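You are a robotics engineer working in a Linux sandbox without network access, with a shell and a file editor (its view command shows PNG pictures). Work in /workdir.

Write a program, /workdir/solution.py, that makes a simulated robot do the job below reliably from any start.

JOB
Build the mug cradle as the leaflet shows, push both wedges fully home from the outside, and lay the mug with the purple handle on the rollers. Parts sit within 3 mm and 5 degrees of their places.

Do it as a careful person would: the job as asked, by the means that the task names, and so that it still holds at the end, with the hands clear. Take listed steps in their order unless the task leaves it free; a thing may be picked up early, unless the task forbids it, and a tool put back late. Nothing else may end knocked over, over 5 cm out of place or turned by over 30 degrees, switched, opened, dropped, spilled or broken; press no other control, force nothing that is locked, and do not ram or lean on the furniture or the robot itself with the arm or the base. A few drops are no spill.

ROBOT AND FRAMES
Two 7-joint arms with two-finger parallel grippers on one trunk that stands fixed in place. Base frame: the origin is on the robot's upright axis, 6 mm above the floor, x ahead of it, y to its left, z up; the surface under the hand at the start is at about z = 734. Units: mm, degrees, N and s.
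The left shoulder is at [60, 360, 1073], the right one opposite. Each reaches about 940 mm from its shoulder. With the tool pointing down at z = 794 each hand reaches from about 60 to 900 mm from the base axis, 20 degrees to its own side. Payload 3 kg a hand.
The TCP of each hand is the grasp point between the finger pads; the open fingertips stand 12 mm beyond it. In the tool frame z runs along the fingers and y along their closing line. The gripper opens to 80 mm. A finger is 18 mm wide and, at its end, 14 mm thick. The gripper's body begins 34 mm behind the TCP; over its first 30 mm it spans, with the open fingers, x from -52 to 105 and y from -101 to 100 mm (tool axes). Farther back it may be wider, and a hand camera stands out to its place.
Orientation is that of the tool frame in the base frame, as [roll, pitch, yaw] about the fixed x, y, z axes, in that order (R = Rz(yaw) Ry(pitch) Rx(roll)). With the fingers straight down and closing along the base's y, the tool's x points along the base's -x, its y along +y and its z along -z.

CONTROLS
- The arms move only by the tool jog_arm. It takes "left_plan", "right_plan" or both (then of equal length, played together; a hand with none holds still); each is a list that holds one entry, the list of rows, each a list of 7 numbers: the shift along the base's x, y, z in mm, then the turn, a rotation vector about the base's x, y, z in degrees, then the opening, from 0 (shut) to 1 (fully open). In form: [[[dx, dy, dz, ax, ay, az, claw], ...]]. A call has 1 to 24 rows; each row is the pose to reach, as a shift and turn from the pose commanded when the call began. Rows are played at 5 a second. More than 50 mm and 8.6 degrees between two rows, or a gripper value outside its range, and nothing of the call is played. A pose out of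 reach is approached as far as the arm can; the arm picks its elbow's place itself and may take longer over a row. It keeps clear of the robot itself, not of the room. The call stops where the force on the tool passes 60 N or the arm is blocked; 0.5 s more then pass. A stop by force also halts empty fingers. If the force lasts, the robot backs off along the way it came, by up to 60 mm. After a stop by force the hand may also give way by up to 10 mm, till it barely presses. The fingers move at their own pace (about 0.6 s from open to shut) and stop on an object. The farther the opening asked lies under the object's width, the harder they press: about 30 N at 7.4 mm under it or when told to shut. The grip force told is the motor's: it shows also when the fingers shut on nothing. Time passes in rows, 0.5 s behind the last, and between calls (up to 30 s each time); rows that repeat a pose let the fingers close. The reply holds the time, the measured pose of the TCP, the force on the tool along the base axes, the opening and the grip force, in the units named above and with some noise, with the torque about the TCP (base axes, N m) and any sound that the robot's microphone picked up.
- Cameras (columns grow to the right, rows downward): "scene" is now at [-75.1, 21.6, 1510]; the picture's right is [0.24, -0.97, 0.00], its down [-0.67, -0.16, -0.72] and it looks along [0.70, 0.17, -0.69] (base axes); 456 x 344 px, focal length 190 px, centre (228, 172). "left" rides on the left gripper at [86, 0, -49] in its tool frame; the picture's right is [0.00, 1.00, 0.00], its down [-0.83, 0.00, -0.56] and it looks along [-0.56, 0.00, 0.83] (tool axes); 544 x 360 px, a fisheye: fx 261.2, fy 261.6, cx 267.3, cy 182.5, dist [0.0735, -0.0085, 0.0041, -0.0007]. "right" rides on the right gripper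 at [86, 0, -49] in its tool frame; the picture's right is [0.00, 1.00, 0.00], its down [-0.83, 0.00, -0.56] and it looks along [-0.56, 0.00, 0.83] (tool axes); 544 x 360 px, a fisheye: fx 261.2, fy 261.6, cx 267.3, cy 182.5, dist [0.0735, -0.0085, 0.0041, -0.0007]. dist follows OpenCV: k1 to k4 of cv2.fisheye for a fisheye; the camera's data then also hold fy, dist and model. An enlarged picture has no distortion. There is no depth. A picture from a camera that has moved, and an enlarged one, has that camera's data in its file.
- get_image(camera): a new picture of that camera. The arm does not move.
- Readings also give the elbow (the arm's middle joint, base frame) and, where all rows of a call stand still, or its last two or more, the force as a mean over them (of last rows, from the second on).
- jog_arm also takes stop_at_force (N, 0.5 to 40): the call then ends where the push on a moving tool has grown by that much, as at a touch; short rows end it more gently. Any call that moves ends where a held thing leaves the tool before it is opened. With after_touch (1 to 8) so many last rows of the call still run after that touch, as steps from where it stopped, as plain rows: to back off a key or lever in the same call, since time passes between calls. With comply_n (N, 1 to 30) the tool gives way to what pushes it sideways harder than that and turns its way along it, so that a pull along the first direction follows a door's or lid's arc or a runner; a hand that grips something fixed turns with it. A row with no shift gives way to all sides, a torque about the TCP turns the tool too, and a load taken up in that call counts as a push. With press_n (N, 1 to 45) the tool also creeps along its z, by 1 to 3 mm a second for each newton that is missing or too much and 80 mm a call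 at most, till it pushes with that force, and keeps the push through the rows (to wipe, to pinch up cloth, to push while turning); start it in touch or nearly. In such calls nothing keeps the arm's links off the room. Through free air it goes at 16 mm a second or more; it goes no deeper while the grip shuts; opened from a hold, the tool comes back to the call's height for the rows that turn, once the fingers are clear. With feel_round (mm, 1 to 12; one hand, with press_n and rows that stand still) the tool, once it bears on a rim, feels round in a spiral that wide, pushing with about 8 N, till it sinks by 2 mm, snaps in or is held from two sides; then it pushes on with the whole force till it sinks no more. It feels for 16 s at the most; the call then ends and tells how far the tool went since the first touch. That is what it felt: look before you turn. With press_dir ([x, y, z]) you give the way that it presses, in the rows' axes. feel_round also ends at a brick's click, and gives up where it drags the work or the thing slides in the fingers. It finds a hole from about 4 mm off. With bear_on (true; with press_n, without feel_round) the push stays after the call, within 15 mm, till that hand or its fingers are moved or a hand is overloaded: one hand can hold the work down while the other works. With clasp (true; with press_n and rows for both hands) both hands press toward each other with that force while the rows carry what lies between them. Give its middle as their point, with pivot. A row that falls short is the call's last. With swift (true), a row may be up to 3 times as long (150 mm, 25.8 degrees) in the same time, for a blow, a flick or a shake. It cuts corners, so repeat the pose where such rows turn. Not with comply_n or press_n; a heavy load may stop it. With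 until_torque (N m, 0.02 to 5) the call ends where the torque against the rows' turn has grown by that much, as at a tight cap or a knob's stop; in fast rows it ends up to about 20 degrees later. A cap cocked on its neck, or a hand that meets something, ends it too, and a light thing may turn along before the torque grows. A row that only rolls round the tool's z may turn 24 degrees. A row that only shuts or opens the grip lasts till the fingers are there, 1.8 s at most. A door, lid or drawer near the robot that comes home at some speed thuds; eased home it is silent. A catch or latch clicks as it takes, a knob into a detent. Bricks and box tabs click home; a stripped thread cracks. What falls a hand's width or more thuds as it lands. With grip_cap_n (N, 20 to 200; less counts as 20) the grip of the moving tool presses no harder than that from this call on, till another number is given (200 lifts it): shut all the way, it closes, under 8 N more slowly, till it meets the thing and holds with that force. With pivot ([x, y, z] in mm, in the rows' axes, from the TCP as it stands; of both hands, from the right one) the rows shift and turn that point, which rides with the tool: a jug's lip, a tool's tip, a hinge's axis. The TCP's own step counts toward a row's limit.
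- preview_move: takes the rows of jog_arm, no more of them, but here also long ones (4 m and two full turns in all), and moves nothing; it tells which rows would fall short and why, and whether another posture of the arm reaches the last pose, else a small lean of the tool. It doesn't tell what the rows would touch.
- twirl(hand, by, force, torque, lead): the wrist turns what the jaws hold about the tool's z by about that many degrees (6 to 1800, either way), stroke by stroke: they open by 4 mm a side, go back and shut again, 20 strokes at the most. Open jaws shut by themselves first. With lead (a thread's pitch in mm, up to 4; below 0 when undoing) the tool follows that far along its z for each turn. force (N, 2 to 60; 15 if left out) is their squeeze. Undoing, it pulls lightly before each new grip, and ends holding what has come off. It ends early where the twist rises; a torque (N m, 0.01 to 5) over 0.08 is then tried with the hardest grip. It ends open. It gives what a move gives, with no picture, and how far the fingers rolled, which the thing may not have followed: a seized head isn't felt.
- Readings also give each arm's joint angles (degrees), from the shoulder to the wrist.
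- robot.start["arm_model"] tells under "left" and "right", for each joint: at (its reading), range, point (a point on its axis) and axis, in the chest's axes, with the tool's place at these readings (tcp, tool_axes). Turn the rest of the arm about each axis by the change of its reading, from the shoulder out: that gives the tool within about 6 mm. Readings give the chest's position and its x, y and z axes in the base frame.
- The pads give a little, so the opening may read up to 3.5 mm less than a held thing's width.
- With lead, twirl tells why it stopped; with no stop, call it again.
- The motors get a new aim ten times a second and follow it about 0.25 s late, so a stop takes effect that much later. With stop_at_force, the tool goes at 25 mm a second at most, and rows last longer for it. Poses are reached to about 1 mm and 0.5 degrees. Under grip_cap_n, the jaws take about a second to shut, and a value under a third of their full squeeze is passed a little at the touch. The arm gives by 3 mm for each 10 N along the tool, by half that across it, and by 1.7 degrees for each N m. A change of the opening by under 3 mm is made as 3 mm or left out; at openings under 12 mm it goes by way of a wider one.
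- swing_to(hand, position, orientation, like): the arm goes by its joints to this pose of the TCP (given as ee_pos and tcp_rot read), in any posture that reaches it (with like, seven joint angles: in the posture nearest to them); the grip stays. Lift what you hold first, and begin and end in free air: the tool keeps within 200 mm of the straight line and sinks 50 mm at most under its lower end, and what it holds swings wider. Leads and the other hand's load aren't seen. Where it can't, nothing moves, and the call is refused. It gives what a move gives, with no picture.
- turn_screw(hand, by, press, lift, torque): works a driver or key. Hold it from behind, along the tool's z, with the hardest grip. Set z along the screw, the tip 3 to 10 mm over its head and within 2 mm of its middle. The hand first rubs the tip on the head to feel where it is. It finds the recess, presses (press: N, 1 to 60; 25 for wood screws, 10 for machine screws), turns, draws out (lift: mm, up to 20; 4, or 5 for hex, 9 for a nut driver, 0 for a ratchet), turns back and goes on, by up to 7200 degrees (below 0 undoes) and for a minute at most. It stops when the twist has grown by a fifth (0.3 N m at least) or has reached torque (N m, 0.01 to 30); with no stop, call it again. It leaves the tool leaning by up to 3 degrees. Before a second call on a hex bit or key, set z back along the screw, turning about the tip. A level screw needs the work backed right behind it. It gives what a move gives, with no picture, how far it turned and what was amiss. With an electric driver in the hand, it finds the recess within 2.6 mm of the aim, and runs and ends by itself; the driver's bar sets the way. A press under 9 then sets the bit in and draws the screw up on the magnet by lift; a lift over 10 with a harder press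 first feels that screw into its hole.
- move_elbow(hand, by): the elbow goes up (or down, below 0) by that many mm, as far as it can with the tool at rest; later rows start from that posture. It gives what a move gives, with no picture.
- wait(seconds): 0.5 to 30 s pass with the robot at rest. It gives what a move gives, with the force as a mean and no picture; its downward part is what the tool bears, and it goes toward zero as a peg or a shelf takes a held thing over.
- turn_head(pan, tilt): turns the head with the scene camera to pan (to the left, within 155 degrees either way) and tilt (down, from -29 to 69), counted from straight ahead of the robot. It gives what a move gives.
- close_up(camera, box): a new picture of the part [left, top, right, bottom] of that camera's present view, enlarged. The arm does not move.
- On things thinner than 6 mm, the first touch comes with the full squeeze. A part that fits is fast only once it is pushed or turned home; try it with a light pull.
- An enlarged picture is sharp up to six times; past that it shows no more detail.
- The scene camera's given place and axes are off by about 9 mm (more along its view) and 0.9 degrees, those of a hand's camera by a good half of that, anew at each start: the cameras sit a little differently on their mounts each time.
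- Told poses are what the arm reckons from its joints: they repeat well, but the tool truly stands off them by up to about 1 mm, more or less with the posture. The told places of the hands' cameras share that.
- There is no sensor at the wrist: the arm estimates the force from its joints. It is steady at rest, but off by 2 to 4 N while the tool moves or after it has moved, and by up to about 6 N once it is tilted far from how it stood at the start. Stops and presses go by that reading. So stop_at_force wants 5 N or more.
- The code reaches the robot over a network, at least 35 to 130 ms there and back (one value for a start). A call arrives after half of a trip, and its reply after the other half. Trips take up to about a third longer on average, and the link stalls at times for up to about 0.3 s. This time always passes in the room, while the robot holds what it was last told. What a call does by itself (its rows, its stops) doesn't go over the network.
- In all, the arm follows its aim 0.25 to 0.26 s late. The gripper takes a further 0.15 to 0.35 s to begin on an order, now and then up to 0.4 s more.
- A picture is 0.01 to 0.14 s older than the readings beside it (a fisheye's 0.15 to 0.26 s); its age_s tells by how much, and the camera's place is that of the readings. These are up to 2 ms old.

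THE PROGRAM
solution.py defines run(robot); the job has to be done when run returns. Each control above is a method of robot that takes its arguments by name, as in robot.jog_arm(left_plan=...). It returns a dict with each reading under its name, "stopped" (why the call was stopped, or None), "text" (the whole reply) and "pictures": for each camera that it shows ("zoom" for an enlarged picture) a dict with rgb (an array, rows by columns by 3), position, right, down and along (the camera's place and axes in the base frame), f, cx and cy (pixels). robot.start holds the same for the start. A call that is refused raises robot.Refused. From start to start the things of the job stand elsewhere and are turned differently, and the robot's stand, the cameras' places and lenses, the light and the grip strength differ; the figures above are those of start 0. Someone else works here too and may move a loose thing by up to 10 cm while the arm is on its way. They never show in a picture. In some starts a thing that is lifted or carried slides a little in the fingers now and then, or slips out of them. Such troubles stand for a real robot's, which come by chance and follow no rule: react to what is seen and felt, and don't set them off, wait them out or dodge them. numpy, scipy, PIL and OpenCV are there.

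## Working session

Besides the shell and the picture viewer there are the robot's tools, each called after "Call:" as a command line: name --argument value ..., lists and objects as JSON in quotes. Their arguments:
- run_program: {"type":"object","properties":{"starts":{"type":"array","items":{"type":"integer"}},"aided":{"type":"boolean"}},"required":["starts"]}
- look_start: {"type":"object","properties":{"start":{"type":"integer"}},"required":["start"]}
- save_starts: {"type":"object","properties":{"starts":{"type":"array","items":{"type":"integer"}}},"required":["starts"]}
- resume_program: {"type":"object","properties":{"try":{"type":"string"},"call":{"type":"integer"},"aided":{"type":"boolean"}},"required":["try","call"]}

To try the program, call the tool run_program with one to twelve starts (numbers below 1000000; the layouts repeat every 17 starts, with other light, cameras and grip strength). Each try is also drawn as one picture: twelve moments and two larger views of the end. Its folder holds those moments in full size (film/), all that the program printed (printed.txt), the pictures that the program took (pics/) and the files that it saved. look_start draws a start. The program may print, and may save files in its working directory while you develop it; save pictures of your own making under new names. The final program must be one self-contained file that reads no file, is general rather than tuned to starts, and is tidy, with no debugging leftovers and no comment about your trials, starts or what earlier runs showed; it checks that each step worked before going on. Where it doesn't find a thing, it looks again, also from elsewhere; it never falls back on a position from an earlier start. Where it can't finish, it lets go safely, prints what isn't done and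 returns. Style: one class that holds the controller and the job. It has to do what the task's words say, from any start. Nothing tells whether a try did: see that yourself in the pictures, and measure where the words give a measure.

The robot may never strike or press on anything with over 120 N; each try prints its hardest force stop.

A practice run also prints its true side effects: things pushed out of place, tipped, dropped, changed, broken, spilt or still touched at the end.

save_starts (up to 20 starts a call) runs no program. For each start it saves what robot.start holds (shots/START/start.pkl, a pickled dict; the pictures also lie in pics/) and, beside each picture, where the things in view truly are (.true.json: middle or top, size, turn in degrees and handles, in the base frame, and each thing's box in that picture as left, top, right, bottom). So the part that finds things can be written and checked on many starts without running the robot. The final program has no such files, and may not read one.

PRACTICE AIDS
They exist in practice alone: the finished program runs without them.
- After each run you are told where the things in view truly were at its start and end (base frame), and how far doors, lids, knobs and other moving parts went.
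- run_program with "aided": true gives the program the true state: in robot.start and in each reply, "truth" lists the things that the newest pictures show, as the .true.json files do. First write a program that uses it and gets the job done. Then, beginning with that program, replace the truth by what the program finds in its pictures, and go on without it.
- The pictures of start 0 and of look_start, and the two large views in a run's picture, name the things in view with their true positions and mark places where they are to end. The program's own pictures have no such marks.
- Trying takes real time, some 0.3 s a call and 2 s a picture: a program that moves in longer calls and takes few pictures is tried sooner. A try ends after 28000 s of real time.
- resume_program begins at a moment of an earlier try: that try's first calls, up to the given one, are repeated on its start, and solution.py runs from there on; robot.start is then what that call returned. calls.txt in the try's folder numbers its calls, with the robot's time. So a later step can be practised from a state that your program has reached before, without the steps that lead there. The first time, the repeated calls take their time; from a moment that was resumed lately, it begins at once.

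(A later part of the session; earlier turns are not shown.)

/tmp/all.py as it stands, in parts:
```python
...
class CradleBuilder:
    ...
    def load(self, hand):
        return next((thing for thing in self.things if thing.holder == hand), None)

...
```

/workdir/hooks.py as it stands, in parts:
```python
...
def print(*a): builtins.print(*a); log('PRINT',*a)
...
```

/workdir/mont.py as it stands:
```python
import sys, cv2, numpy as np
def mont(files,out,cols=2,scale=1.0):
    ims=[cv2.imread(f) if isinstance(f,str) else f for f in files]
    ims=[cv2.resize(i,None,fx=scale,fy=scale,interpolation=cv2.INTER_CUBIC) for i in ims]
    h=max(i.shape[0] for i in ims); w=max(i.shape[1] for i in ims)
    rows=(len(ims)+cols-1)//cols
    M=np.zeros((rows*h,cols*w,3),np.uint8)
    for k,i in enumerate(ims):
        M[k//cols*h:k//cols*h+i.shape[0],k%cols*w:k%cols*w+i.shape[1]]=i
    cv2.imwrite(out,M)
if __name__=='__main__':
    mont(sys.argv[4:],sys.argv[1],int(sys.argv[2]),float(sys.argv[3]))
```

```bash
cd /workdir && cat src/d_arm.py src/e_kit.py
```

```text
# ---------------------------------------------------------------- the arms

SIDE = {"left": 1, "right": -1}
OTHER = {"left": "right", "right": "left"}
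DOWN = frame_of(-X, Y, -Z)
HAND, FINGERS = hand_shape(), {side: finger_shape(side) for side in (1, -1)}
HAND_CLOUD, FINGER_CLOUD = cloud(HAND, 14), cloud(FINGERS[1], 5)
WRIST_CLOUD = np.concatenate([np.c_[circle(24) * np.sin(a), np.full(24, -np.cos(a))] * 85 for a in (0.2, 0.6, 1, 1.4)])
HAND_BALLS = [(0, 70, -70, 52), (0, -70, -70, 52), (0, 0, -70, 60), (0, 35, -10, 32), (0, -35, -10, 32),
              (88, 0, -68, 36), (0, 0, -140, 60), (0, 0, -215, 65), (0, 0, -270, 55)]  # x, y, z, radius
PARK_POSTURE = [-17, -27, 0, 150, 0, 57, -50]
CHART_CORNER, CHART_CELL = np.array([240.0, -750.0]), 1.5


def tool_pose(point, yaw=0.0, tilt=0.0, roll=0.0):
    """The tool pointing down, its camera toward -x; `tilt` swings the fingertips toward x."""
    return shift(*point) @ turn(z=yaw) @ turn(y=-tilt) @ turn(x=roll) @ DOWN


def shoulder(hand):
    return np.array([60.0, 360.0 * SIDE[hand], 1073.0])


def wrapped(hand, twist):
    """A twist against the line from the shoulder, counted the way round that the last joint can turn."""
    return SIDE[hand] * ((SIDE[hand] * twist + 225) % 360 - 225)


def wrist(hand, poses):
    """For tool poses: where the wrist is when it trails toward the shoulder, and the last joint's twist."""
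    flange = poses[..., :3, 3] - 207 * poses[..., :3, 2]
    aside = unit(np.einsum("...ij,...i->...j", poses[..., :3, :2], shoulder(hand) - flange))
    twist = wrapped(hand, np.degrees(np.arctan2(aside[..., 1], aside[..., 0])))
    return flange + 88 * np.einsum("...ij,...j->...i", poses[..., :3, :2], aside), twist


def hand_screens(pose, opening):
    return [(HAND, pose, 1.0)] + [(FINGERS[side], pose @ shift(y=side * opening / 2), 1.0) for side in FINGERS]


def strain(hand, poses):
    """How awkward tool poses are for an arm; infinite where it cannot take them."""
    place, twist = wrist(hand, poses)
    arm, twist = place - shoulder(hand), SIDE[hand] * twist
    lean = np.degrees(np.arccos(np.clip(-poses[..., 2, 2], -1, 1)))
    forearm = 12 + 2.75 * np.sqrt(np.maximum(719 - norm(arm), 0))
    bend = np.degrees(np.arccos((unit(arm) * poses[..., :3, 2]).sum(-1).clip(-1, 1))) - forearm
    able = (norm(arm) < 716) & (lean < 62) & (bend > -15) & (twist > 0.6 * lean - 190) & (twist < 105 - 0.2 * lean)
    stretch = np.interp(norm(arm), [690, 709, 716], [0, 1, 5])
    return np.where(able, (lean / 45) ** 2 + ((twist + 40) / 130) ** 2 + stretch, np.inf)


def route(hand, begin, end, pace):
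    """Poses up to `pace` mm apart that lead straight to `end`, turning the way round that the wrist can."""
    def terms(pose):
        swing = unit(np.cross(-Z, pose[:3, 2])) * angle(-Z, pose[:3, 2])
        bearing = heading(pose[:3, 3] - shoulder(hand))
        return np.r_[pose[:3, 3], swing, bearing + wrapped(hand, heading(-(turn(*-swing) @ pose)[:3, 0]) - bearing)]
    way = terms(end) - terms(begin)
    count = int(max(norm(way[:3]) / pace, (norm(way[3:6]) + abs(way[6])) / 8)) + 1
    return [shift(*t[:3]) @ turn(*t[3:6]) @ turn(z=t[6]) @ DOWN
            for t in np.linspace(terms(begin), terms(end), count + 1)[1:]]


def arm_gap(hand, poses, other_poses):
    """The least room between a hand with its forearm and the other hand with its, over all these poses."""
    def balls(arm, tools):
        tools = np.array(tools)
        joint = wrist(arm, tools)[0]
        back = unit(shoulder(arm) + 250 * Z - joint)
        middles = [tools[:, :3] @ [*ball[:3], 1] for ball in HAND_BALLS] + [joint + back * d for d in (0, 110, 220)]
        return np.concatenate(middles), np.repeat([ball[3] for ball in HAND_BALLS] + [105, 105, 85], len(tools))
    (first, first_radii), (second, second_radii) = balls(hand, poses), balls(OTHER[hand], other_poses)
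    return (norm(first[:, None] - second) - first_radii[:, None] - second_radii).min()


def ground_of(things, table):
    """Height charts of the things on the table: `fine` with 2 mm of room round them, `wide` with 10 mm."""
    chart = np.full((640, 1000), table, np.float32)
    faces = [face for t in things
             for face in apply(t.pose, t.solid.triangles[t.solid.facing @ t.pose[2, :3] > 0.1] * t.scale)]
    for face in sorted(faces, key=lambda corners: corners[:, 2].max()):
        corners = np.int32((face[:, 1::-1] - CHART_CORNER[::-1]) / CHART_CELL * 16)
        cv2.fillConvexPoly(chart, corners, max(table, float(face[:, 2].max())), shift=4)
    return SimpleNamespace(fine=cv2.dilate(chart, cv2.getStructuringElement(cv2.MORPH_CROSS, (3, 3))),
                           wide=cv2.dilate(chart, cv2.getStructuringElement(cv2.MORPH_ELLIPSE, (13, 13))))


def height_at(chart, points):
    cells = np.int32((points[:, :2] - CHART_CORNER) / CHART_CELL + 0.5)
    return chart.take(np.ravel_multi_index(cells.T, chart.shape, mode="clip"))


def above(chart, points):
    return (points[:, 2] - height_at(chart, points)).min()


def finger_cloud(pose, opening):
    finger = FINGER_CLOUD + [0, opening / 2, 0]
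    return apply(pose, np.concatenate([finger, finger * [1, -1, 1]]))


def headroom(ground, hand, pose, opening):
    """How far a hand may sink from a pose before it comes too near to anything."""
    return min(above(ground.fine, finger_cloud(pose, opening)) - 0.4,
               above(ground.wide, np.concatenate([apply(pose, HAND_CLOUD), WRIST_CLOUD + wrist(hand, pose)[0]])) - 3.5)


# ---------------------------------------------------------------- the kit

def pinches(point, across, toward, width, depth, swings, cost=0.0):
    """Grips that close along `across` on a point of a thing. The fingers come along `toward`, swung about
    their closing line by each of `swings`, and their foremost corner goes `depth` past the point."""
    grips = []
    for swing, way in grid(swings, [1, -1]):
        sine, cosine = np.sin(np.radians(abs(swing))), np.cos(np.radians(swing))
        inset = np.interp(abs(swing), [0, 30], [8.75, min(0.7 * depth, 8.75)])
        on_pad = np.array([(inset - 8.75) * np.sign(swing) * way, 0, 12 - (depth - inset * sine) / cosine])
        axes = frame_of(np.cross(across * way, toward), across * way, toward)
        grips.append(SimpleNamespace(pose=shift(*point) @ turn(*across * swing) @ axes @ shift(*-on_pad),
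                                     width=width, cost=cost + (swing / 45) ** 2, end=0))
    return grips


def lowest_point(part, grip):
    """How low the open fingers go to take a part with a grip."""
    return finger_cloud(part.pose @ grip.pose, grip.width + SLACK_TO_TAKE)[:, 2].min()


def grip_costs(ground, hand, part, poses, costs, taking):
    """Adds to `costs` what it takes to hold the part in all these poses with each grip."""
    grips = np.array([grip.pose for grip in part.grips])
    tools = [pose @ grips for pose in poses]
    tools.append(tools[0] @ shift(z=-HOVER) if taking else shift(z=25) @ tools[0])
    costs = costs + strain(hand, np.array(tools)).mean(0)
    for i in np.flatnonzero(np.isfinite(costs)):
        opening = part.grips[i].width + (SLACK_TO_TAKE if taking else SLACK_TO_LEAVE)
        if any(headroom(ground, hand, tool[i], opening) < 0 for tool in tools):
            costs[i] = np.inf
    return costs


def cheapest(ground, part, poses, costs, taking):
    """The hand and grip that hold the part in these poses at the least cost, counting those given."""
    totals = {hand: grip_costs(ground, hand, part, poses, costs[hand], taking) for hand in costs}
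    hand = min(totals, key=lambda arm: totals[arm].min())
    index = totals[hand].argmin()
    return SimpleNamespace(part=part, hand=hand, index=index, grip=part.grips[index], place=poses[0],
                           cost=totals[hand][index])


def take_costs(ground, part, taking=True):
    own = np.array([grip.cost for grip in part.grips])
    return {hand: grip_costs(ground, hand, part, [part.pose], own, taking) for hand in SIDE}


def ways_to_take(ground, part):
    return np.isfinite(list(take_costs(ground, part).values())).sum()


def touches(part, tools):
    """Those poses of the shut hand that do not run into the part, listed like its grips."""
    top, middle = ground_of([part], 0).fine, centre(part, part.pose)
    return [SimpleNamespace(pose=inverse(part.pose) @ tool, width=-SLACK_TO_LEAVE,
                            cost=2 * norm(apply(tool, 12 * Z) - middle) / part.radius) for tool in tools
            if above(top, finger_cloud(tool, 0)) > -3 and above(top, apply(tool, HAND_CLOUD)) > 5]


def drags(ground, part):
    """Ways to shift a part without a grip: touches, the directions that go with them, and whether they press.
    The lowest edge of the fingertips presses on a flat of its top. A roller is drawn only lengthwise, and
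    one that lies on something, which would come along, is pushed by its end instead."""
    directions = np.c_[circle(16), np.zeros(16)]
    if part.name == "roller":
        ends, reach = unit(part.pose[:3, 0] * [[1, 1, 0], [-1, -1, 0]]), AXLE_HALF * part.scale + 18
        directions = np.concatenate([apply(turn(z=yaw), ends) for yaw in span(12, 12)])
        if part.pose[2, 3] - height_at(ground.fine, part.pose[None, :3, 3])[0] > ROLLER_RADIUS * part.scale + 2.5:
            return [(touches(part, [tool_pose(part.pose[:3, 3] - way * reach - 3 * Z, heading(way) + yaw, tilt)
                                    @ shift(z=-12) for yaw, tilt in grid([0, 90, 180, 270], span(40, 10))]),
                     [way], False) for way in ends]
    top, reach = ground_of([part], 0).fine, span(part.radius, 1.5)
    spots = centre(part, part.pose) + grid(reach, reach, [0])
    around = np.array([height_at(top, spots + [x, y, 0]) for x, y in circle(8) * 4.5])
    spots[:, 2] = around.max(0)
    unevenness = np.ptp(around, axis=0) + 100 * (around.min(0) == 0)
    spots = spots[unevenness < unevenness.min() + 1]
    tools = [tool_pose(spot, yaw, tilt) @ shift(-8.75 * np.sign(tilt), 0, -12)
             for spot, yaw, tilt in product(spots[::len(spots) // 12 + 1], range(0, 360, 10), span(55, 5))]
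    return [(touches(part, tools), directions, True)]


def make_base():
    return make_thing("base", base_shape(), yaws=span(42, 3), spread=48, grain=4.0,
                      leeway=np.array([20, 20, 20, 0.05, 0.05, 5]))


def make_rack(k):
    """The slotted block with both cheeks standing in it."""
    block, places = box(-58.5, 58.5, -48.75, 48.75, 0, 16), [(0.7, y, 17.9) for y in (29, -29)]
    cheeks = [placed(cheek_shape(), shift(*place)) for place in places]
    return make_thing("slotted block", joined(block, *cheeks), k, solid=block, places=np.array(places) * k,
                      yaws=span(40, 4), colour_height=35, spread=60, leeway=np.array([10, 10, 1, 0.3, 0.3, 5]))


def make_cheek(k):
    grips = [grip for swing in span(45, 15) for grip in pinches(
        [POST_X * k, 0, (87 + abs(swing) / 4.5) * k], Y, -Z, 2 * CHEEK_HALF * k, 13, [swing])]
    for side in (1, -1):
        grips += pinches([POST_X * k, 0, 58 * k], X, side * Y, 29.2 * k, 3, [-50, -40, -26, 0, 26, 40, 50], 2)
    return make_thing("cheek", cheek_shape(), k, grips=grips, spread=110, least_score=0.55,
                      stances=[turn(x=lean) for lean in (*span(90, 30), 11, -11)],
                      lays=[(turn(), 0), (turn(x=90), 1), (turn(x=-90), 1)])


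def make_roller(k):
    shape = joined(rod_shape(ROLLER_RADIUS, ROLLER_HALF), painted(rod_shape(AXLE_RADIUS, AXLE_HALF), WHITE))
    grips = [grip for along, roll in grid([*span(30, 10), 46, -46], span(12, 12)) for grip in pinches(
        [along, 0, 0], apply(turn(x=roll), Y), apply(turn(x=roll), -Z), 2 * ROLLER_RADIUS * k,
        5.5 - 0.12 * abs(roll), [*span(45, 15), 8, -8], (along / 30) ** 2 + abs(roll) / 6)]
    return make_thing("roller", shape, k, grips=grips, lays=[(turn(), 0)], yaws=np.arange(-90, 90, 6),
                      stances=[turn(y=pitch) for pitch in span(75, 12.5)], colour=BLACK, spread=39)


def make_rest(k):
    grips = [grip for toward in (-Z, Z) for along in (*span(25, 25), 45, -45, 85, -85) for grip in pinches(
        [0, along, REST_THICK / 2 * k], X, toward, 41 * k, 2.5, span(20, 10), abs(along) / 25)]
    for end in (1, -1):
        hinge = np.array([0, end * REST_HINGE, REST_THICK / 2]) * k
        grips += [copy_of(grip, end=end) for grip in pinches(hinge, X, Z, 41 * k, 7, [end * 40, end * 45], 1)]
    return make_thing("hand rest", rest_shape(), k, grips=grips, lays=[(turn(), 0), (turn(y=180), 0)],
                      stances=[turn(x=20), turn(x=-20), *(turn(y=roll) for roll in (0, 90, 180, 270))],
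                      yaws=np.arange(-90, 90, 3), colour=GREEN, spread=66)


def make_wedge(k):
    grips = [grip for x, cost in ((-7.5, 0), (-12.5, 0.2), (-15.5, 1)) for grip in pinches(
        [x * k, 0, 14 * k], Y, -Z, TONGUE * k, 6.5, span(30, 15), cost)]
    for side in (1, -1):
        grips += pinches([-6.75 * k, 0, 18.5 * k], X, side * Y, 13.5 * k, 2.6,
                         -side * np.array([0, 20, 26, 33, 40, 45, 50]), 1)
        grips += pinches([-6.75 * k, 2.5 * side, 15 * k], X, -Z, 13.5 * k, 4.5, span(30, 15), 1.5)
    leans = [turn(y=y) @ turn(x=x) for x in (0, 90, -90) for y in (0, 28, -28)]
    return make_thing("wedge", wedge_shape(), k, grips=grips, yaws=np.arange(0, 360, 15),
                      stances=leans + [turn(x=x) for x in (60, -60, 120, -120)] + [turn(y=-90), turn(y=150)],
                      lays=[(turn(x=lean), min(lean ** 2 / 100, 3)) for lean in (*span(18, 6), 90, -90)],
                      colour=RED, colour_height=5, spread=12, grain=1.5, least_score=0.73,
                      leeway=np.array([10, 10, 10, 20, 20, 20.0]))


def make_mug(k):
    rim = [grip for out in circle(12)[2:-1] for grip in pinches(
        [*out * 38.2 * k, 84 * k], np.r_[out, 0], -Z, 5, 12, span(45, 15))]
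    handle = [grip for lean in span(24, 8) for grip in pinches(
        [76.5 * k, 0, 45 * k], apply(turn(z=lean), Y), apply(turn(z=lean), -X), 13 * k, 15,
        [20, 0, -20, -35, -45, -55], 0.5 + (lean / 16) ** 2)]
    closing = [0] * len(rim) + [grip.pose[1, 1] for grip in handle]
    return make_thing("mug", mug_shape(), k, grips=rim + handle, regrips=np.outer(closing, closing) > 0,
                      lays=[(turn(), 0)], yaws=np.arange(0, 360, 10), spins=np.arange(0, 360, 4),
                      stances=[turn(), *(turn(x=roll) @ turn(y=-90) for roll in span(115, 23))],
                      colour=PURPLE, colour_height=70, spread=54, heavy=True)


def tipping(part, pose, goal):
    """The poses in which a heavy part tips over on the spot, just clear of what it stood on,
    until the side is up that is up in the goal."""
    up = pose[:3, :3] @ goal[2, :3]
    if not part.heavy or angle(up, Z) < 30:
        return []
    spot = shift(*centre(part, pose)[:2], world_cloud(part, pose)[:, 2].min())
    return [shift(z=np.interp(share, [0.25, 0.65], TIPPING_GAPS)) @ spot
            @ resting(part, turn(*unit(np.cross(up, Z)) * share * angle(up, Z)) @ pose)
            for share in np.linspace(0, 1, 19)]


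def turning_over(part, pose, end):
    """The poses that turn the hand rest over, held at one end, as if it were fast in the fingers. It is swung up
    until its far end stands where the held one lay, then let down forward, turning between the pads like a hinge."""
    hinge = apply(pose, np.array([0, end * REST_HINGE, REST_THICK / 2]) * part.scale)
    foot = np.r_[hinge[:2], world_cloud(part, pose)[:, 2].min()]
    forward, length = unit(-end * pose[:3, 1] * [1, 1, 0]), (REST_HINGE + REST_HALF) * part.scale
    level = frame_of(end * np.cross(forward, Z), -end * forward, -Z) @ shift(*-apply(inverse(pose), hinge))
    poses = []
    for swing in np.linspace(5, 180, 36):
        rise = np.interp(swing, [0, 90, 100, 140, 180], [22, 8, 0, 0, 10]) + length * np.sin(np.radians(swing))
        place = foot + rise * Z + forward * length * max(-np.cos(np.radians(swing)), 0)
        held = np.interp(swing, [0, 100, 120, 180], [0, 100, 100, 55])
        poses.append(shift(*place) @ turn(*np.cross(Z, forward) * held) @ level)
    return poses


def plan_turn(ground, part, pose):
    """The hand, the grip and the poses that turn the hand rest over where it lies upside down."""
    plans = []
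    for end in (1, -1):
        costs = np.array([grip.cost if grip.end == end else np.inf for grip in part.grips])
        poses = turning_over(part, pose, end)
        plans.append(copy_of(cheapest(ground, part, [pose, *poses[3::4]], dict.fromkeys(SIDE, costs), True),
                             poses=poses))
    return min(plans, key=lambda plan: plan.cost)


def is_borne(ground, part, pose):
    """Whether there is level ground under the middle of a part that has been tipped over."""
    under = height_at(ground.fine, centre(part, pose) + np.c_[circle(12) * 20, np.zeros(12)])
    return world_cloud(part, pose)[:, 2].min() - under.min() < TIPPING_GAPS[1] + 2
```

```bash
cd /workdir && cat hooks.py lg.sh off.py; ls runs | tail -8
```

```text
import pickle,time,os,sys,traceback,builtins
sys.path.insert(0,'/workdir')
from mont import mont
np.set_printoptions(precision=1,suppress=True,linewidth=200)
LOG=open('log.txt','w',buffering=1); DEPTH=[0]; ME=[None]; T0=time.time()
def log(*a):
    m=ME[0]; builtins.print(f"{m.robot.n:4d} {m.state.get('clock',0):6.1f} {time.time()-T0:5.0f} "+' '*DEPTH[0],*a,file=LOG)
def print(*a): builtins.print(*a); log('PRINT',*a)
class SafePickler(pickle.Pickler):
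    def reducer_override(s,o):
        if type(o).__name__ in('function','method') and '<' in getattr(o,'__qualname__',''): return type(None),()
        return NotImplemented
def dump(o,f):
    try: SafePickler(f).dump(o); f.close()
    except Exception as e: log('dump failed',e)
class Counting:
    def __init__(s,r): s.r=r; s.n=0; s.start=r.start; s.Refused=r.Refused; s.truth={}
    def __getattr__(s,k):
        def f(**kw):
            s.n+=1; r=getattr(s.r,k)(**kw)
            if r.get('truth'): s.truth=r['truth']
            extra={a:b for a,b in r.items() if not a.startswith(('stops so','left_','right_','chest','head','clock','text','truth','pictures')) and 'joints allow' not in a and b is not None}
            if extra and k not in('close_up','get_image'): log('   !',str({a:str(b)[:60] for a,b in extra.items() if a!='stopped'}))
            return r
        return f
def brief(a):
    if isinstance(a,np.ndarray) and a.shape==(4,4): return f"<{a[:3,3]} x{heading(a[:3,0]):.0f} z{np.round(a[:3,2],2).tolist()}>"
    if isinstance(a,np.ndarray): return str(a) if a.size<7 else f'arr{a.shape}'
    if isinstance(a,SimpleNamespace):
        if hasattr(a,'index'): return f"plan({a.hand},{a.index},cost {a.cost:.1f},place {brief(a.place)})"
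        return getattr(a,'name','ns')
    if isinstance(a,(list,tuple)): return '['+','.join(brief(b) for b in a[:3])+']' if len(a)<4 else f'list{len(a)}'
    if isinstance(a,(float,np.floating)): return f'{a:.1f}'
    return str(a)
def traced(name):
    f=getattr(CradleBuilder,name)
    def g(self,*a,**k):
        log(name,*map(brief,a)); DEPTH[0]+=1; t=time.process_time()
        try:
            r=f(self,*a,**k)
            if r is not None or time.process_time()-t>3: log('->',name,brief(r),f'cpu {time.process_time()-t:.1f}')
            return r
        finally: DEPTH[0]-=1
    setattr(CradleBuilder,name,g)
for n in vars(CradleBuilder).copy():
    if n not in '__init__ __module__ __dict__ __weakref__ __doc__ __firstlineno__ __static_attributes__ tool known ground play move picture zoom settled way_in grip_costs free_places has_room cheapest load pose_of fly clear_height take_costs can_take plans cradle open_seats nearest_place place_of held loose_parts lies_on_base'.split(): traced(n)
_play=CradleBuilder.play
DROPS={}; GONE=[0.]
def play(self,hand,poses,**k):
    part=self.load(hand)
    if not part: GONE[0]*=bool(self.load(OTHER[hand]))
    elif part.name in DROPS and self.jaws[hand]==0:
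        if GONE[0]==0: DROPS[part.name][0]-=1
        way=GONE[0]+1e-3+np.cumsum(norm(np.diff([p[:3,3] for p in [self.aim[hand],*poses]],axis=0))); GONE[0]=way[-1]
        if DROPS[part.name][0]<=0 and way[-1]>DROPS[part.name][1]:
            n=int(np.searchsorted(way,DROPS.pop(part.name)[1])); poses=[*poses,poses[-1],poses[-1]][:n+3][:24]; b=self.aim[hand]
            log('   ! TEST DROP',part.name,brief(poses[n]@part.pose))
            self.state=self.robot.jog_arm(**{hand+'_plan':[[np.r_[p[:3,3]-b[:3,3],turn_of(p@inverse(b)),(i>=n)*(part.grip.width+6)/80].tolist() for i,p in enumerate(poses)]]})
            self.aim[hand]=poses[-1]; poses=[poses[-1]]*3
    r=_play(self,hand,poses,**k); log('  play',hand,len(poses),np.round(self.tool(hand)[:3,3]-poses[-1][:3,3],2).tolist(),np.round(turn_of(self.tool(hand)@inverse(poses[-1])),2).tolist(),'F',self.state[hand+'_ft_force'],'open',self.state[hand+'_opening'],'j',np.int32(self.state[hand+'_joint angles'][:3])); return r
CradleBuilder.play=play
def draw(v,things,others=(),k=1):
    im=cv2.resize(v.rgb.clip(0,255).astype(np.uint8)[:,:,::-1],None,fx=k,fy=k,interpolation=cv2.INTER_CUBIC)
    for t in things:
        m=match_edges(v,t,[*things,*others],.5)
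        if not m: continue
        g,tr,w=misfit(m)
        for p,gg,tt in zip((project(v,w)+.5)*k-.5,g,tr):
            cv2.circle(im,tuple(np.int32(np.round(p*16))),18,(0,255,0) if abs(gg)<max(1.3,.45/m.grain) and tt>.02 else (255,0,255),-1,cv2.LINE_AA,4)
    return im[::-1,::-1].copy()
def versus(t,v=None):
    pose=place_in(v,t) if v else t.pose
    P=apply(pose,t.solid.edges[:,0]*t.scale); L=t.solid.edges[:,0]; c=apply(pose,(L.min(0)+L.max(0))/2*t.scale)
    T=[u for u in ME[0].robot.truth or [] if t.name in u['name'] and not(t.name=='roller' and 'rest' in u['name'])]
    s=f"{t.name} {brief(pose)} sup {getattr(t,'support',0):.2f}/{getattr(t,'evidence',0)}"
    if T:
        u=min(T,key=lambda u:norm(c-u['centre'])); s+=f" |err {c-u['centre']} yaw {u['yaw']} tilt {u['tilt']}"
    return s
_fit=fit
def fit(views,things,others=(),reaches=(5,3,1.5,.8,.5),**k):
    before=[t.pose for t in things]; _fit(views,things,others,reaches,**k)
    who=sys._getframe(1).f_code.co_name
    if who=='fitted' or who=='survey': return
    if reaches[-1]==.5 or who=='calibrate':
        for t,b in zip(things,before):
            if t.name!='pad': log(' fit',who,versus(t,views[0]),'d',offset(b,t.pose),f'k {t.scale:.3f}' if k else '')
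        if reaches[-1]==.5:
            os.makedirs('ov',exist_ok=True); vs=[v for v in views if v.screens][:6]
            mont([draw(v,things,others) for v in vs],f"ov/{ME[0].robot.n:04d}_{who}_{things[0].name.replace(' ','')}.jpg",min(3,len(vs)))
_fh=CradleBuilder.fit_held
def fit_held(self,views,part):
    b=part.pose
    try: _fh(self,views,part)
    except Setback: log(' held FAILED',part.name,len(views)); raise
    log(' held',len(views),versus(part,views[0]).split('|')[-1],'d',offset(b,part.pose),'from grip',offset(inverse(part.grip.pose),part.pose))
CradleBuilder.fit_held=fit_held
_search=search
def slim(v): return copy_of(v,rgb=np.uint8(v.rgb.round().clip(0,255)),contrast=None,charts={},explained=np.zeros((0,2)),camera=copy_of(v.camera,whole_view=None))
def search(views,thing,spot,ground,others):
    t=time.process_time(); b=_search(views,thing,spot,ground,others); log(' search',f'{b.score:.2f}',versus(b),f'cpu {time.process_time()-t:.0f}')
    os.makedirs('ov',exist_ok=True); n=f"ov/{ME[0].robot.n:04d}_search_{thing.name.replace(' ','')}"
    mont([draw(v,[b],others) for v in views],n+'.jpg',3)
    dump(dict(views=[slim(v) for v in views],name=thing.name,k=thing.scale,spot=spot,level=ME[0].level,truth=ME[0].robot.truth,others=[copy_of(o,seat=None,grips=None,grip=None,plan=None) for o in others]),open(n+'.pkl','wb'))
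    return b
_mount=CradleBuilder.mount
def mount(self,seat):
    keep=[(t,t.seat,getattr(t,'plan',None)) for t in self.things]
    for t in self.things: t.seat=t.seat and t.seat.name; t.plan=None
    dump({k:v for k,v in vars(self).items() if k not in('robot','seats','overviews','state','take_stock','list_seats')},open(f'ck{self.robot.n}.pkl','wb'))
    for t,s,p in keep: t.seat=s; t.plan=p
    return _mount(self,seat)
CradleBuilder.mount=mount
def run(robot):
    robot=Counting(robot)
    if os.path.exists('/workdir/drops.txt'):
        rng=np.random.default_rng(int(np.sum(robot.start['pictures']['left']['rgb'])) if 'left' in robot.start.get('pictures',{}) else 0)
        for name,(n,lo,hi) in eval(open('/workdir/drops.txt').read()).items(): DROPS[name]=[rng.choice(n),rng.uniform(lo,hi)]
    if DEV:
        me=ME[0]=CradleBuilder.__new__(CradleBuilder); vars(me).update(pickle.load(open('/workdir/runs/'+DEV[0],'rb')),robot=robot,state=robot.start,overviews=[])
        robot.n=int(DEV[0].split('ck')[-1][:-4]); me.state=robot.wait(seconds=.5)
        seats=me.list_seats(); me.aim={h:me.tool(h) for h in SIDE}
        makers={'cheek':make_cheek,'roller':make_roller,'hand rest':make_rest,'wedge':make_wedge,'mug':make_mug}
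        for t in me.things:
            t.anchor=t.last_seen=None
            if t.name in makers: vars(t).update({k:v for k,v in vars(makers[t.name](t.scale)).items() if k not in('pose','seat','holder')})
            for s in seats:
                if s.name==t.seat: t.seat=s; s.part=t
        me.take_stock=lambda:None; me.list_seats=lambda:seats
    else: me=ME[0]=CradleBuilder(robot)
    try: me.build()
    except Exception as e: log(traceback.format_exc()); builtins.print('CRASH',repr(e)); raise RuntimeError('see log') from None
    T=robot.get_image(camera='scene').get('truth'); log('TRUTH',T)
    builtins.print('clock',me.state['clock'],'calls',robot.n,'real',round(time.time()-T0))
#!/bin/bash
# lg.sh run from to [extra filter]
sed -n "/$2/,/$3/p" /workdir/runs/$1/log.txt | grep -v -E "^.{18} *(-> (travel|ease|measure|look_round|off_seat)|fit_cradle \[|fit_held \[|set_jaws|off_seat|measure|travel|judge|look_round)|fit fit_cradle (${4:-xxx})" | sed -E 's/^ *([0-9]+) +[0-9.]+ +[0-9]+ +/\1 /; s/  +/ /g; s/fit fit_/fit_/' | cut -c1-${W:-150}
from dev import *
def builder(ck):
    me=CradleBuilder.__new__(CradleBuilder); vars(me).update(pickle.load(open('/workdir/runs/'+ck,'rb')),overviews=[])
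    me.seats=seats=me.list_seats()
    makers={'cheek':make_cheek,'roller':make_roller,'hand rest':make_rest,'wedge':make_wedge,'mug':make_mug}
    for t in me.things:
        if t.name in makers: vars(t).update({k:v for k,v in vars(makers[t.name](t.scale)).items() if k not in('pose','seat','holder')})
        for s in seats:
            if s.name==t.seat: t.seat=s; s.part=t
    return me
def last(run): return run+'/'+sorted((os.path.basename(f) for f in glob.glob(f'/workdir/runs/{run}/ck*.pkl')),key=lambda f:int(f[2:-4]))[-1]
038_start312
038_start313
039_start314
039_start315
039_start316
039_start317
039_start318
039_start319
```

```bash
cd /workdir && W=210 ./lg.sh 039_start316 "TEST DROP mug" "xxxxx" "base|cheek|roller|hand|wedge" | head -110
```

```text
349 ! TEST DROP mug <[639.3 -55.5 830.9] x-44 z[0.53, -0.85, -0.0]>
351 lose mug
351 PRINT mug: the mug has slipped out of the fingers
351 survey
351 face left arr(8, 3) 23.9 78 270
352 play left 14 [-0.6, 0.29, 0.11] [-0.04, 0.09, 0.27] F [-0.3, -0.3, 1.3] open 79.9 j [11 49 14]
353 face left arr(8, 3) -11.1 45 270
353 park right
354 play right 18 [-0.2, -0.6, -0.15] [-0.07, -0.27, -0.2] F [2.1, 0.5, 0.6] open 0.0 j [-75 -41 50]
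356 play left 16 [-0.12, -0.04, 0.15] [-0.08, -0.01, -0.19] F [-0.5, 0.1, 2.6] open 79.9 j [ 59 32 -29]
357 face left arr(8, 3) 68.9 45 270
358 play left 2 [0.11, -0.03, 0.05] [-0.07, 0.09, -0.13] F [-1.0, 0.1, -0.6] open 79.9 j [ 59 32 -29]
359 play left 19 [-0.44, 0.42, -0.13] [-0.19, -0.12, -0.0] F [-0.3, -0.9, 0.5] open 79.9 j [ 0 49 25]
360 holds right cheek 0.3
360 -> holds True cpu 0.0
360 holds left cheek 0.3
360 -> holds True cpu 0.0
360 holds rear roller 0.3
360 -> holds True cpu 0.0
360 holds front roller 0.3
360 -> holds True cpu 0.0
360 holds hand rest 0.3
360 -> holds True cpu 0.0
360 holds right wedge 0.3
360 -> holds True cpu 0.0
360 holds left wedge 0.3
360 -> holds False cpu 0.0
360 -> survey False cpu 2.0
360 -> mount None cpu 10.1
360 mount left wedge
360 advance left wedge
360 find_missing wedge
360 find mug
360 examine mug [664.1 -96.3 829.3] 0
360 face right arr(8, 3) 23.6 78 270
361 play right 12 [0.56, -0.11, 0.02] [0.09, 0.04, -0.12] F [1.5, -0.5, 0.4] open 79.9 j [10 40 20]
362 face right arr(8, 3) -11.4 45 270
363 play right 10 [-0.19, -0.24, -0.07] [-0.04, -0.2, -0.28] F [1.1, 0.0, -0.3] open 79.9 j [13 7 17]
364 face right arr(8, 3) 68.6 45 270
365 play right 14 [-0.17, 0.02, 0.43] [-0.04, -0.09, -0.11] F [0.7, -0.3, 1.2] open 79.9 j [-6 10 21]
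366 fit best_of mug <[666.6 -39.4 798. ] x33 z[0.53, -0.85, 0.02]> sup 0.89/404 |err [ 0.3 0. -0.3] yaw -147.0 tilt 90 d [-1. -1. 0.9 0.3 2.4 -3.8] 
366 fit best_of mug <[665.9 -40.2 799.5] x33 z[0.55, -0.84, -0.0]> sup 0.90/408 |err [ 0.3 -0.3 0. ] yaw -147.0 tilt 90 d [ 3.6 -3.4 -2.8 -4.6 -5.2 -3.7] 
366 fit best_of mug <[ 717.9 -121.4 800.6] x33 z[-0.53, 0.85, -0.02]> sup 0.68/305 |err [ 0.6 -1.5 0.5] yaw -147.0 tilt 90 d [ 1.4 -0.3 -0.9 0.6 -2.5 2.6] 
366 fit best_of mug <[665.9 -40.1 799.2] x33 z[0.55, -0.84, -0.0]> sup 0.92/273 |err [ 3.1 1.6 -21.8] yaw -147.0 tilt 90 d [ 6.4 2.8 -0.6 2.8 -6.3 2.8] 
366 fit best_of mug <[666.1 -39.5 798. ] x33 z[0.53, -0.84, 0.03]> sup 0.75/321 |err [ 2.5 1.7 -4.8] yaw -147.0 tilt 90 d [-3. -0.4 0.3 -0.5 2.7 4.1] 
366 fit best_of mug <[666.4 -39.4 797.9] x31 z[0.53, -0.85, 0.03]> sup 0.90/272 |err [ 3.1 1.3 -22.3] yaw -147.0 tilt 90 d [ 3.7 -5.4 -0.7 -2.3 1.3 1.3] 
366 fit best_of mug <[666.8 -39.3 798.1] x33 z[0.53, -0.85, 0.02]> sup 0.89/406 |err [ 0.4 0. -0.3] yaw -147.0 tilt 90 d [-5.1 12.8 8.8 7. 9.6 -3.6] 
366 fit best_of mug <[ 718.3 -121.1 799.8] x33 z[-0.54, 0.84, -0.01]> sup 0.67/303 |err [ 0.8 -1.4 0.2] yaw -147.0 tilt 90 d [-4.7 -5. 2.4 -5. 5. 3.5] 
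366 fit best_of mug <[665.9 -40.1 799.5] x33 z[0.55, -0.84, -0.0]> sup 0.90/406 |err [ 0.3 -0.3 -0. ] yaw -147.0 tilt 90 d [-0. -0. -0. 0. 0. -0.] 
366 fit best_of mug <[665.9 -40.1 799.5] x33 z[0.55, -0.84, -0.0]> sup 0.90/406 |err [ 0.3 -0.3 -0. ] yaw -147.0 tilt 90 d [-0. -0. -0. 0. 0. -0.] 
366 fit best_of mug <[665.9 -40.2 799.5] x33 z[0.55, -0.84, -0.0]> sup 0.90/408 |err [ 0.3 -0.3 0. ] yaw -147.0 tilt 90 d [ 0. 0. 0. -0. -0. -4.] 
366 search 0.73 mug <[665.9 -40.2 799.5] x33 z[0.55, -0.84, -0.0]> sup 0.90/408 |err [ 0.3 -0.3 0. ] yaw -147.0 tilt 90 cpu 6
366 -> examine True cpu 6.5
366 -> find None cpu 6.5
366 -> find_missing None cpu 6.5
366 face left [[757.1 93.2 869. ]] 20 18 260
367 play left 14 [0.03, 0.04, -0.15] [-0.03, -0.09, 0.1] F [-1.3, -1.0, 1.1] open 79.9 j [27 10 -6]
367 finish wedge left wedge
367 push_home wedge left wedge
368 play left 9 [0.08, -0.15, 0.52] [0.16, -0.08, -0.24] F [-0.9, -1.6, -0.5] open 61.9 j [24 45 -4]
369 play left 2 [0.18, -0.15, -0.38] [0.16, 0.02, -0.24] F [-1.2, -1.0, 2.0] open 61.9 j [24 47 -4]
370 play left 3 [0.22, -0.1, -0.17] [0.11, -0.09, 0.14] F [-1.4, -1.5, 1.9] open 21.6 j [24 47 -4]
371 play left 3 [0.16, -0.07, -0.12] [0.08, -0.06, 0.09] F [-1.7, -1.4, 2.0] open 62.3 j [24 47 -4]
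372 play left 5 [-0.12, 0.05, -0.18] [0.16, -0.08, 0.06] F [-1.9, -0.4, -0.7] open 62.3 j [24 43 -4]
374 holds left wedge 0.5
374 -> holds True cpu 0.0
374 -> advance None cpu 7.7
374 -> mount None cpu 7.7
374 mount mug
374 advance mug
374 find_missing mug
374 plan mug mug
374 -> plan plan(right,53,cost 12.6,place <[672.9 -74. 759. ] x121 z[-0.0, 0.0, 1.0]>) cpu 0.6
374 take right mug ns
374 park left
375 play left 13 [-0.2, -0.5, 0.05] [-0.12, 0.19, 0.2] F [0.0, 0.5, 0.5] open 62.3 j [ 0 -28 -21]
377 play right 23 [-0.3, -0.38, -0.33] [0.19, -0.06, 0.08] F [0.8, 0.8, 2.5] open 18.4 j [-8 57 14]
378 play right 2 [-0.3, -0.58, -0.18] [0.17, -0.17, 0.1] F [1.4, 0.6, 2.6] open 18.4 j [-7 59 14]
378 recheck right mug
379 fit recheck mug <[666. -40.9 799.1] x33 z[0.55, -0.84, -0.0]> sup 0.94/256 |err [ 0.4 -1.1 -0.3] yaw -147.0 tilt 90 d [-0.6 -0.3 0.7 -0. 0.1 0.1] 
380 play right 2 [-0.11, 0.1, 0.73] [-0.37, -0.01, 0.05] F [2.2, -0.1, 2.7] open 18.4 j [-6 59 15]
381 play right 2 [0.41, 0.3, -0.11] [-0.37, -0.01, 0.05] F [1.4, -0.8, 1.7] open 18.4 j [-5 59 15]
382 play right 3 [0.39, -0.09, -0.18] [0.28, 0.07, -0.06] F [2.0, -0.8, 1.8] open 5.4 j [-5 59 16]
382 lay_down plan(right,53,cost 12.6,place <[672.9 -74. 759. ] x121 z[-0.0, 0.0, 1.0]>)
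382 put_down mug <[672.9 -74. 759. ] x121 z[-0.0, 0.0, 1.0]>
382 carry mug <[612.5 -63.6 832.9] x80 z[0.99, -0.17, -0.0]>
383 play right 6 [-0.13, 0.24, -0.16] [-0.17, 0.09, 0.07] F [1.5, -0.2, -1.5] open 5.4 j [-7 46 17]
384 ! {'right hand out of reach, approached as far as the arm can': 'row 9 (row 9: the arm is stretched; short by 3.0 mm and 5.0 '}
385 play right 13 [-4.49, -7.7, -0.36] [-2.14, -4.35, -16.27] F [2.2, 1.1, -1.1] open 5.4 j [ 4 78 20]
386 ! {'right hand out of reach, approached as far as the arm can': 'row 1 (row 1: the arm is stretched; short by 15.0 mm and 3.0'}
387 play right 6 [-5.29, -8.1, 81.76] [-2.18, -4.25, -15.89] F [1.3, 0.8, -0.2] open 5.4 j [ 3 77 20]
387 PRINT mug: the right hand does not get there
387 survey
387 face left arr(8, 3) 23.8 78 270
388 play left 14 [-0.71, 0.06, 0.41] [0.13, -0.06, -0.17] F [-2.0, -0.8, 1.0] open 79.9 j [11 49 14]
389 face left arr(8, 3) -11.2 45 270
389 park right
390 ! {'right hand out of reach, approached as far as the arm can': 'row 6 (row 6: the arm is stretched; short by 11.0 mm and 0.0'}
391 play right 8 [-4.84, 32.52, -4.73] [-0.21, 0.14, -0.07] F [1.4, 0.7, -0.5] open 5.4 j [-5 74 21]
392 ! {'right hand out of reach, approached as far as the arm can': 'row 1 (row 1: the arm is stretched; short by 8.0 mm and 0.0 '}
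393 play right 3 [-4.84, 24.02, -3.53] [-0.17, 0.03, -0.16] F [0.6, 0.5, 0.6] open 5.4 j [-6 75 22]
394 play left 16 [-0.03, 0.06, -0.2] [-0.02, -0.31, -0.04] F [-1.5, 0.5, 2.9] open 79.9 j [ 59 32 -29]
395 play left 2 [-0.73, 0.46, -0.26] [-0.04, -0.21, -0.04] F [-2.4, -0.3, 3.5] open 79.9 j [ 59 33 -30]
396 face left arr(8, 3) 68.8 45 270
397 play left 2 [-0.51, 0.12, -0.1] [-0.03, -0.15, -0.03] F [-2.1, 0.4, 0.6] open 79.9 j [ 59 32 -29]
398 play left 19 [0.08, 0.68, -0.13] [-0.02, 0.19, 0.08] F [-1.6, -1.1, 1.5] open 79.9 j [ 0 49 25]
399 holds right cheek 0.3
399 -> holds True cpu 0.0
399 holds left cheek 0.3
399 -> holds True cpu 0.0
```

```bash
cd /workdir && W=230 ./lg.sh 039_start319 "mount mug" "xxxxx" "base|cheek|roller|hand|wedge" | head -40; grep -m3 -E "board_reach|find_base" runs/039_start319/log.txt | cut -c1-200; grep -E "\-> board_reach|fit find_base" runs/039_start319/log.txt | cut -c1-200; ls runs/039_start319; sed -n 1,60p src/a_geom.py
```

```text
333 mount mug
333 advance mug
333 find_missing mug
333 plan mug mug
333 -> plan plan(left,118,cost 11.0,place <[688.6 140.8 752.8] x125 z[-0.0, 0.0, 1.0]>) cpu 0.3
333 take left mug ns
333 park right
334 play right 15 [-0.2, 0.2, -0.33] [0.17, 0.1, -0.2] F [0.0, -0.7, 1.7] open 79.6 j [-17 -25 -3]
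335 play left 15 [-0.31, 0.0, -0.26] [-0.12, 0.09, 0.1] F [-0.7, 0.5, -0.4] open 18.7 j [-21 49 18]
336 play left 2 [-0.31, -0.3, 0.09] [-0.12, 0.09, 0.2] F [-0.5, 0.2, -1.3] open 18.7 j [-21 50 18]
336 recheck left mug
337 fit recheck mug <[767.5 487.4 751.4] x47 z[-0.01, 0.0, 1.0]> sup 0.83/181 |err [-0.6 -1.2 -1.7] yaw -133.0 tilt 0 d [-0.2 -0.5 -1.7 -0.7 -0.6 -0.4] 
338 play left 2 [0.22, 0.53, 0.22] [-0.06, -0.01, 0.19] F [0.2, 0.3, 0.1] open 18.7 j [-21 52 18]
339 play left 2 [-0.0, -0.32, 0.22] [0.04, -0.03, 0.19] F [0.0, 0.3, -0.1] open 18.7 j [-21 54 17]
340 play left 3 [0.1, -0.33, 0.65] [0.12, 0.37, 0.03] F [0.3, 0.2, 1.3] open 5.1 j [-21 54 17]
340 lay_down plan(left,118,cost 11.0,place <[688.6 140.8 752.8] x125 z[-0.0, 0.0, 1.0]>)
340 put_down mug <[688.6 140.8 752.8] x125 z[-0.0, 0.0, 1.0]>
340 carry mug <[688.6 140.8 777.8] x125 z[-0.0, 0.0, 1.0]>
341 play left 7 [0.57, -0.13, -0.97] [-0.15, -0.31, 0.02] F [-0.9, 1.2, -4.6] open 5.1 j [-21 45 19]
342 play left 14 [-0.24, -0.05, -0.27] [0.29, 0.07, -0.36] F [-1.1, 0.9, -3.0] open 5.1 j [ 3 27 14]
343 play left 6 [-0.14, 0.05, -0.7] [0.02, -0.03, 0.04] F [0.5, 1.4, -3.4] open 5.1 j [ 4 36 12]
343 watch_held mug [left]
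344 held 1 err [ 0. -1.3 -0. ] yaw -54.0 tilt 1 d [ 0.1 -1.5 -0.9 -0.4 -0.2 0.4] from grip [ 0.1 -1.5 -0.9 -0.4 -0.2 0.4]
344 lower mug
345 play left 2 [0.5, -0.26, 0.25] [0.01, -0.02, 0.13] F [-0.9, 2.0, -3.5] open 5.1 j [ 5 38 12]
345 let_go mug
346 play left 3 [0.35, -0.08, 0.17] [0.01, -0.01, 0.09] F [-0.9, 2.5, -0.1] open 12.9 j [ 5 38 12]
347 play left 5 [-0.25, 0.14, 0.42] [0.01, -0.01, 0.06] F [-0.4, -0.4, -0.3] open 12.9 j [ 4 34 12]
347 lose mug
347 advance mug
347 find_missing mug
347 find mug
347 examine mug [677.7 158.4 823.2] 0
347 face left arr(8, 3) 18.1 78 270
348 play left 5 [-0.66, 0.29, 0.39] [-0.3, -0.01, -0.12] F [-0.5, -0.9, -1.0] open 80.0 j [ 9 37 12]
349 face left arr(8, 3) -16.9 45 270
350 play left 10 [-0.1, -0.35, -0.23] [-0.09, -0.03, 0.06] F [-0.2, 1.0, -0.5] open 80.0 j [15 6 9]
351 face left arr(8, 3) 63.1 45 270
352 play left 14 [0.39, 0.53, -0.53] [-0.13, 0.04, -0.14] F [-0.7, 0.1, 0.0] open 80.0 j [-2 9 12]
353 fit best_of mug <[690.4 142.1 753.2] x-40 z[0.0, -0.0, 1.0]> sup 0.85/328 |err [ 27.7 -31.7 -0.1] yaw -54.0 tilt 0 d [-0.9 -0.6 0.2 0. 0.3 -0. ] 
   0    0.0     0    find_base
  25   29.9    40      fit find_base base <[830.7 132.4 772.4] x5 z[-0.0, 0.0, 1.0]> sup 0.81/1358 |err [ 0.8 -0.7 -0.3] yaw -85.0 tilt 0 d [-1.7  0.4  0.8 -0.  -0.   0.3] k 1.015
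  25   29.9    40     -> find_base base cpu 9.2
  25   29.9    40      fit find_base base <[830.7 132.4 772.4] x5 z[-0.0, 0.0, 1.0]> sup 0.81/1358 |err [ 0.8 -0.7 -0.3] yaw -85.0 tilt 0 d [-1.7  0.4  0.8 -0.  -0.   0.3] k 1.015
  25   29.9    40     -> board_reach 194.0 cpu 0.0
  25   29.9    40     -> board_reach 392.0 cpu 0.0
  25   29.9    40     -> board_reach 391.0 cpu 0.0
calls.txt
ck117.pkl
ck145.pkl
ck178.pkl
ck228.pkl
ck257.pkl
ck294.pkl
ck333.pkl
ck69.pkl
film
film.png
log.txt
ov
pics
printed.txt
solution.py
from contextlib import suppress
from itertools import product, takewhile
from types import SimpleNamespace

import cv2
import numpy as np
from scipy.spatial.transform import Rotation

TABLE_LEVEL = 734.0  # roughly; the true level is measured
WORK_AREA = (440, 1000), (-560, 620)  # limits in x and y of what the arms can work on
HOVER = 55.0  # how far from a part the hand takes its last look at it
SLACK_TO_TAKE, SLACK_TO_LEAVE = 14.0, 8.0  # how much wider than a part the fingers open
TIPPING_GAPS = 2.5, 8.0  # how far the mug is lifted early and late in being tipped over
DRAGS = 35.0, 65.0  # how far a part that cannot be gripped is shifted at a time
DETOUR = 4.0  # what the planner charges for laying a part down on its way
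SECOND_DETOUR = 10.0  # for a place from which it will have to be laid down once more
DEAD_END = 25.0  # for a place from which no way on is known
REGRIP = 3.0  # and for changing the grip on the handle of the lying mug

# ---------------------------------------------------------------- frames (mm, degrees)

X, Y, Z = np.eye(3)


def shift(x=0.0, y=0.0, z=0.0):
    frame = np.eye(4)
    frame[:3, 3] = x, y, z
    return frame


def turn(x=0.0, y=0.0, z=0.0):
    """The frame turned by this rotation vector."""
    frame = np.eye(4)
    frame[:3, :3] = cv2.Rodrigues(np.radians([float(x), y, z]))[0]
    return frame


def frame_of(x, y, z, origin=(0, 0, 0)):
    frame = np.eye(4)
    frame[:3] = np.column_stack([x, y, z, origin])
    return frame


def inverse(frame):
    return frame_of(*frame[:3, :3], -frame[:3, 3] @ frame[:3, :3])


def apply(frame, points):
    return np.asarray(points, float) @ frame[:3, :3].T + frame[:3, 3]


def turn_of(frame):
    return Rotation.from_matrix(frame[:3, :3]).as_rotvec(degrees=True)


def offset(a, b):
    """Shift and turn that lead from frame a to frame b, in the axes of a."""
    step = inverse(a) @ b
    return np.r_[step[:3, 3], turn_of(step)]
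```

```bash
cd /workdir && python3 - <<'E'
import json,glob
for s in range(17):
    T={}
    for f in glob.glob(f'shots/{s}/pics/*.true.json'):
        d=json.load(open(f))
        d=d['things'] if isinstance(d,dict) and 'things' in d else d
        for u in d: T[u['name']]=u
    if s==0: print(T.keys()); print([u for n,u in T.items() if 'mug' in n][:1])
    m=[u for n,u in T.items() if 'mug' in n and 'cradle' not in n]; b=[u for n,u in T.items() if 'base' in n]
    print(s,[(u['name'],u.get('centre'),u.get('yaw')) for u in m+b])
E
```

```text
dict_keys(['cradle cheek', 'rubber roller', 'locking wedge', 'hand rest', 'blank mug with a purple handle', 'slotted block', 'roller rest', 'cradle base', 'cradle parts board'])
[{'name': 'blank mug with a purple handle', 'centre': [668.0, 436.0, 793.0], 'size': [121.0, 80.0, 94.0], 'yaw': 4.0, 'tilt': 0, 'foot_top_z': [746.0, 840.0], 'box': [264, 129, 330, 237]}]
0 [('blank mug with a purple handle', [668.0, 436.0, 793.0], 4.0), ('cradle base', [756.0, 75.0, 756.0], -86.0)]
1 [('blank mug with a purple handle', [699.0, 390.0, 793.0], -115.0), ('cradle base', [765.0, 65.0, 755.0], -88.0)]
2 [('blank mug with a purple handle', [710.0, 300.0, 803.0], -114.0), ('cradle base', [779.0, -58.0, 765.0], -92.0)]
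3 [('blank mug with a purple handle', [750.0, 431.0, 794.0], -100.0), ('cradle base', [766.0, 6.0, 769.0], -93.0)]
4 [('blank mug with a purple handle', [848.0, 489.0, 795.0], 127.0)]
5 [('blank mug with a purple handle', [692.0, 341.0, 794.0], 71.0), ('cradle base', [748.0, -11.0, 758.0], -89.0)]
6 [('blank mug with a purple handle', [678.0, 382.0, 788.0], -57.0), ('cradle base', [804.0, 69.0, 751.0], -89.0)]
7 [('blank mug with a purple handle', [792.0, 341.0, 788.0], 169.0)]
8 [('blank mug with a purple handle', [848.0, 310.0, 794.0], 24.0), ('cradle base', [755.0, -31.0, 756.0], -91.0)]
9 [('blank mug with a purple handle', [637.0, 371.0, 794.0], -15.0), ('cradle base', [779.0, 85.0, 757.0], -86.0)]
10 [('blank mug with a purple handle', [846.0, 378.0, 806.0], 68.0), ('cradle base', [816.0, 27.0, 768.0], -89.0)]
11 [('blank mug with a purple handle', [798.0, 395.0, 804.0], 24.0), ('cradle base', [776.0, 47.0, 768.0], -86.0)]
12 [('blank mug with a purple handle', [690.0, 419.0, 804.0], 176.0), ('cradle base', [795.0, 95.0, 768.0], -83.0)]
13 [('blank mug with a purple handle', [782.0, 505.0, 801.0], -133.0), ('cradle base', [830.0, 134.0, 763.0], -85.0)]
14 [('blank mug with a purple handle', [754.0, 408.0, 793.0], 99.0), ('cradle base', [747.0, 30.0, 756.0], -90.0)]
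15 [('blank mug with a purple handle', [720.0, 341.0, 799.0], -153.0), ('cradle base', [769.0, 23.0, 764.0], -92.0)]
16 [('blank mug with a purple handle', [706.0, 318.0, 801.0], -103.0), ('cradle base', [824.0, 3.0, 765.0], -91.0)]
```

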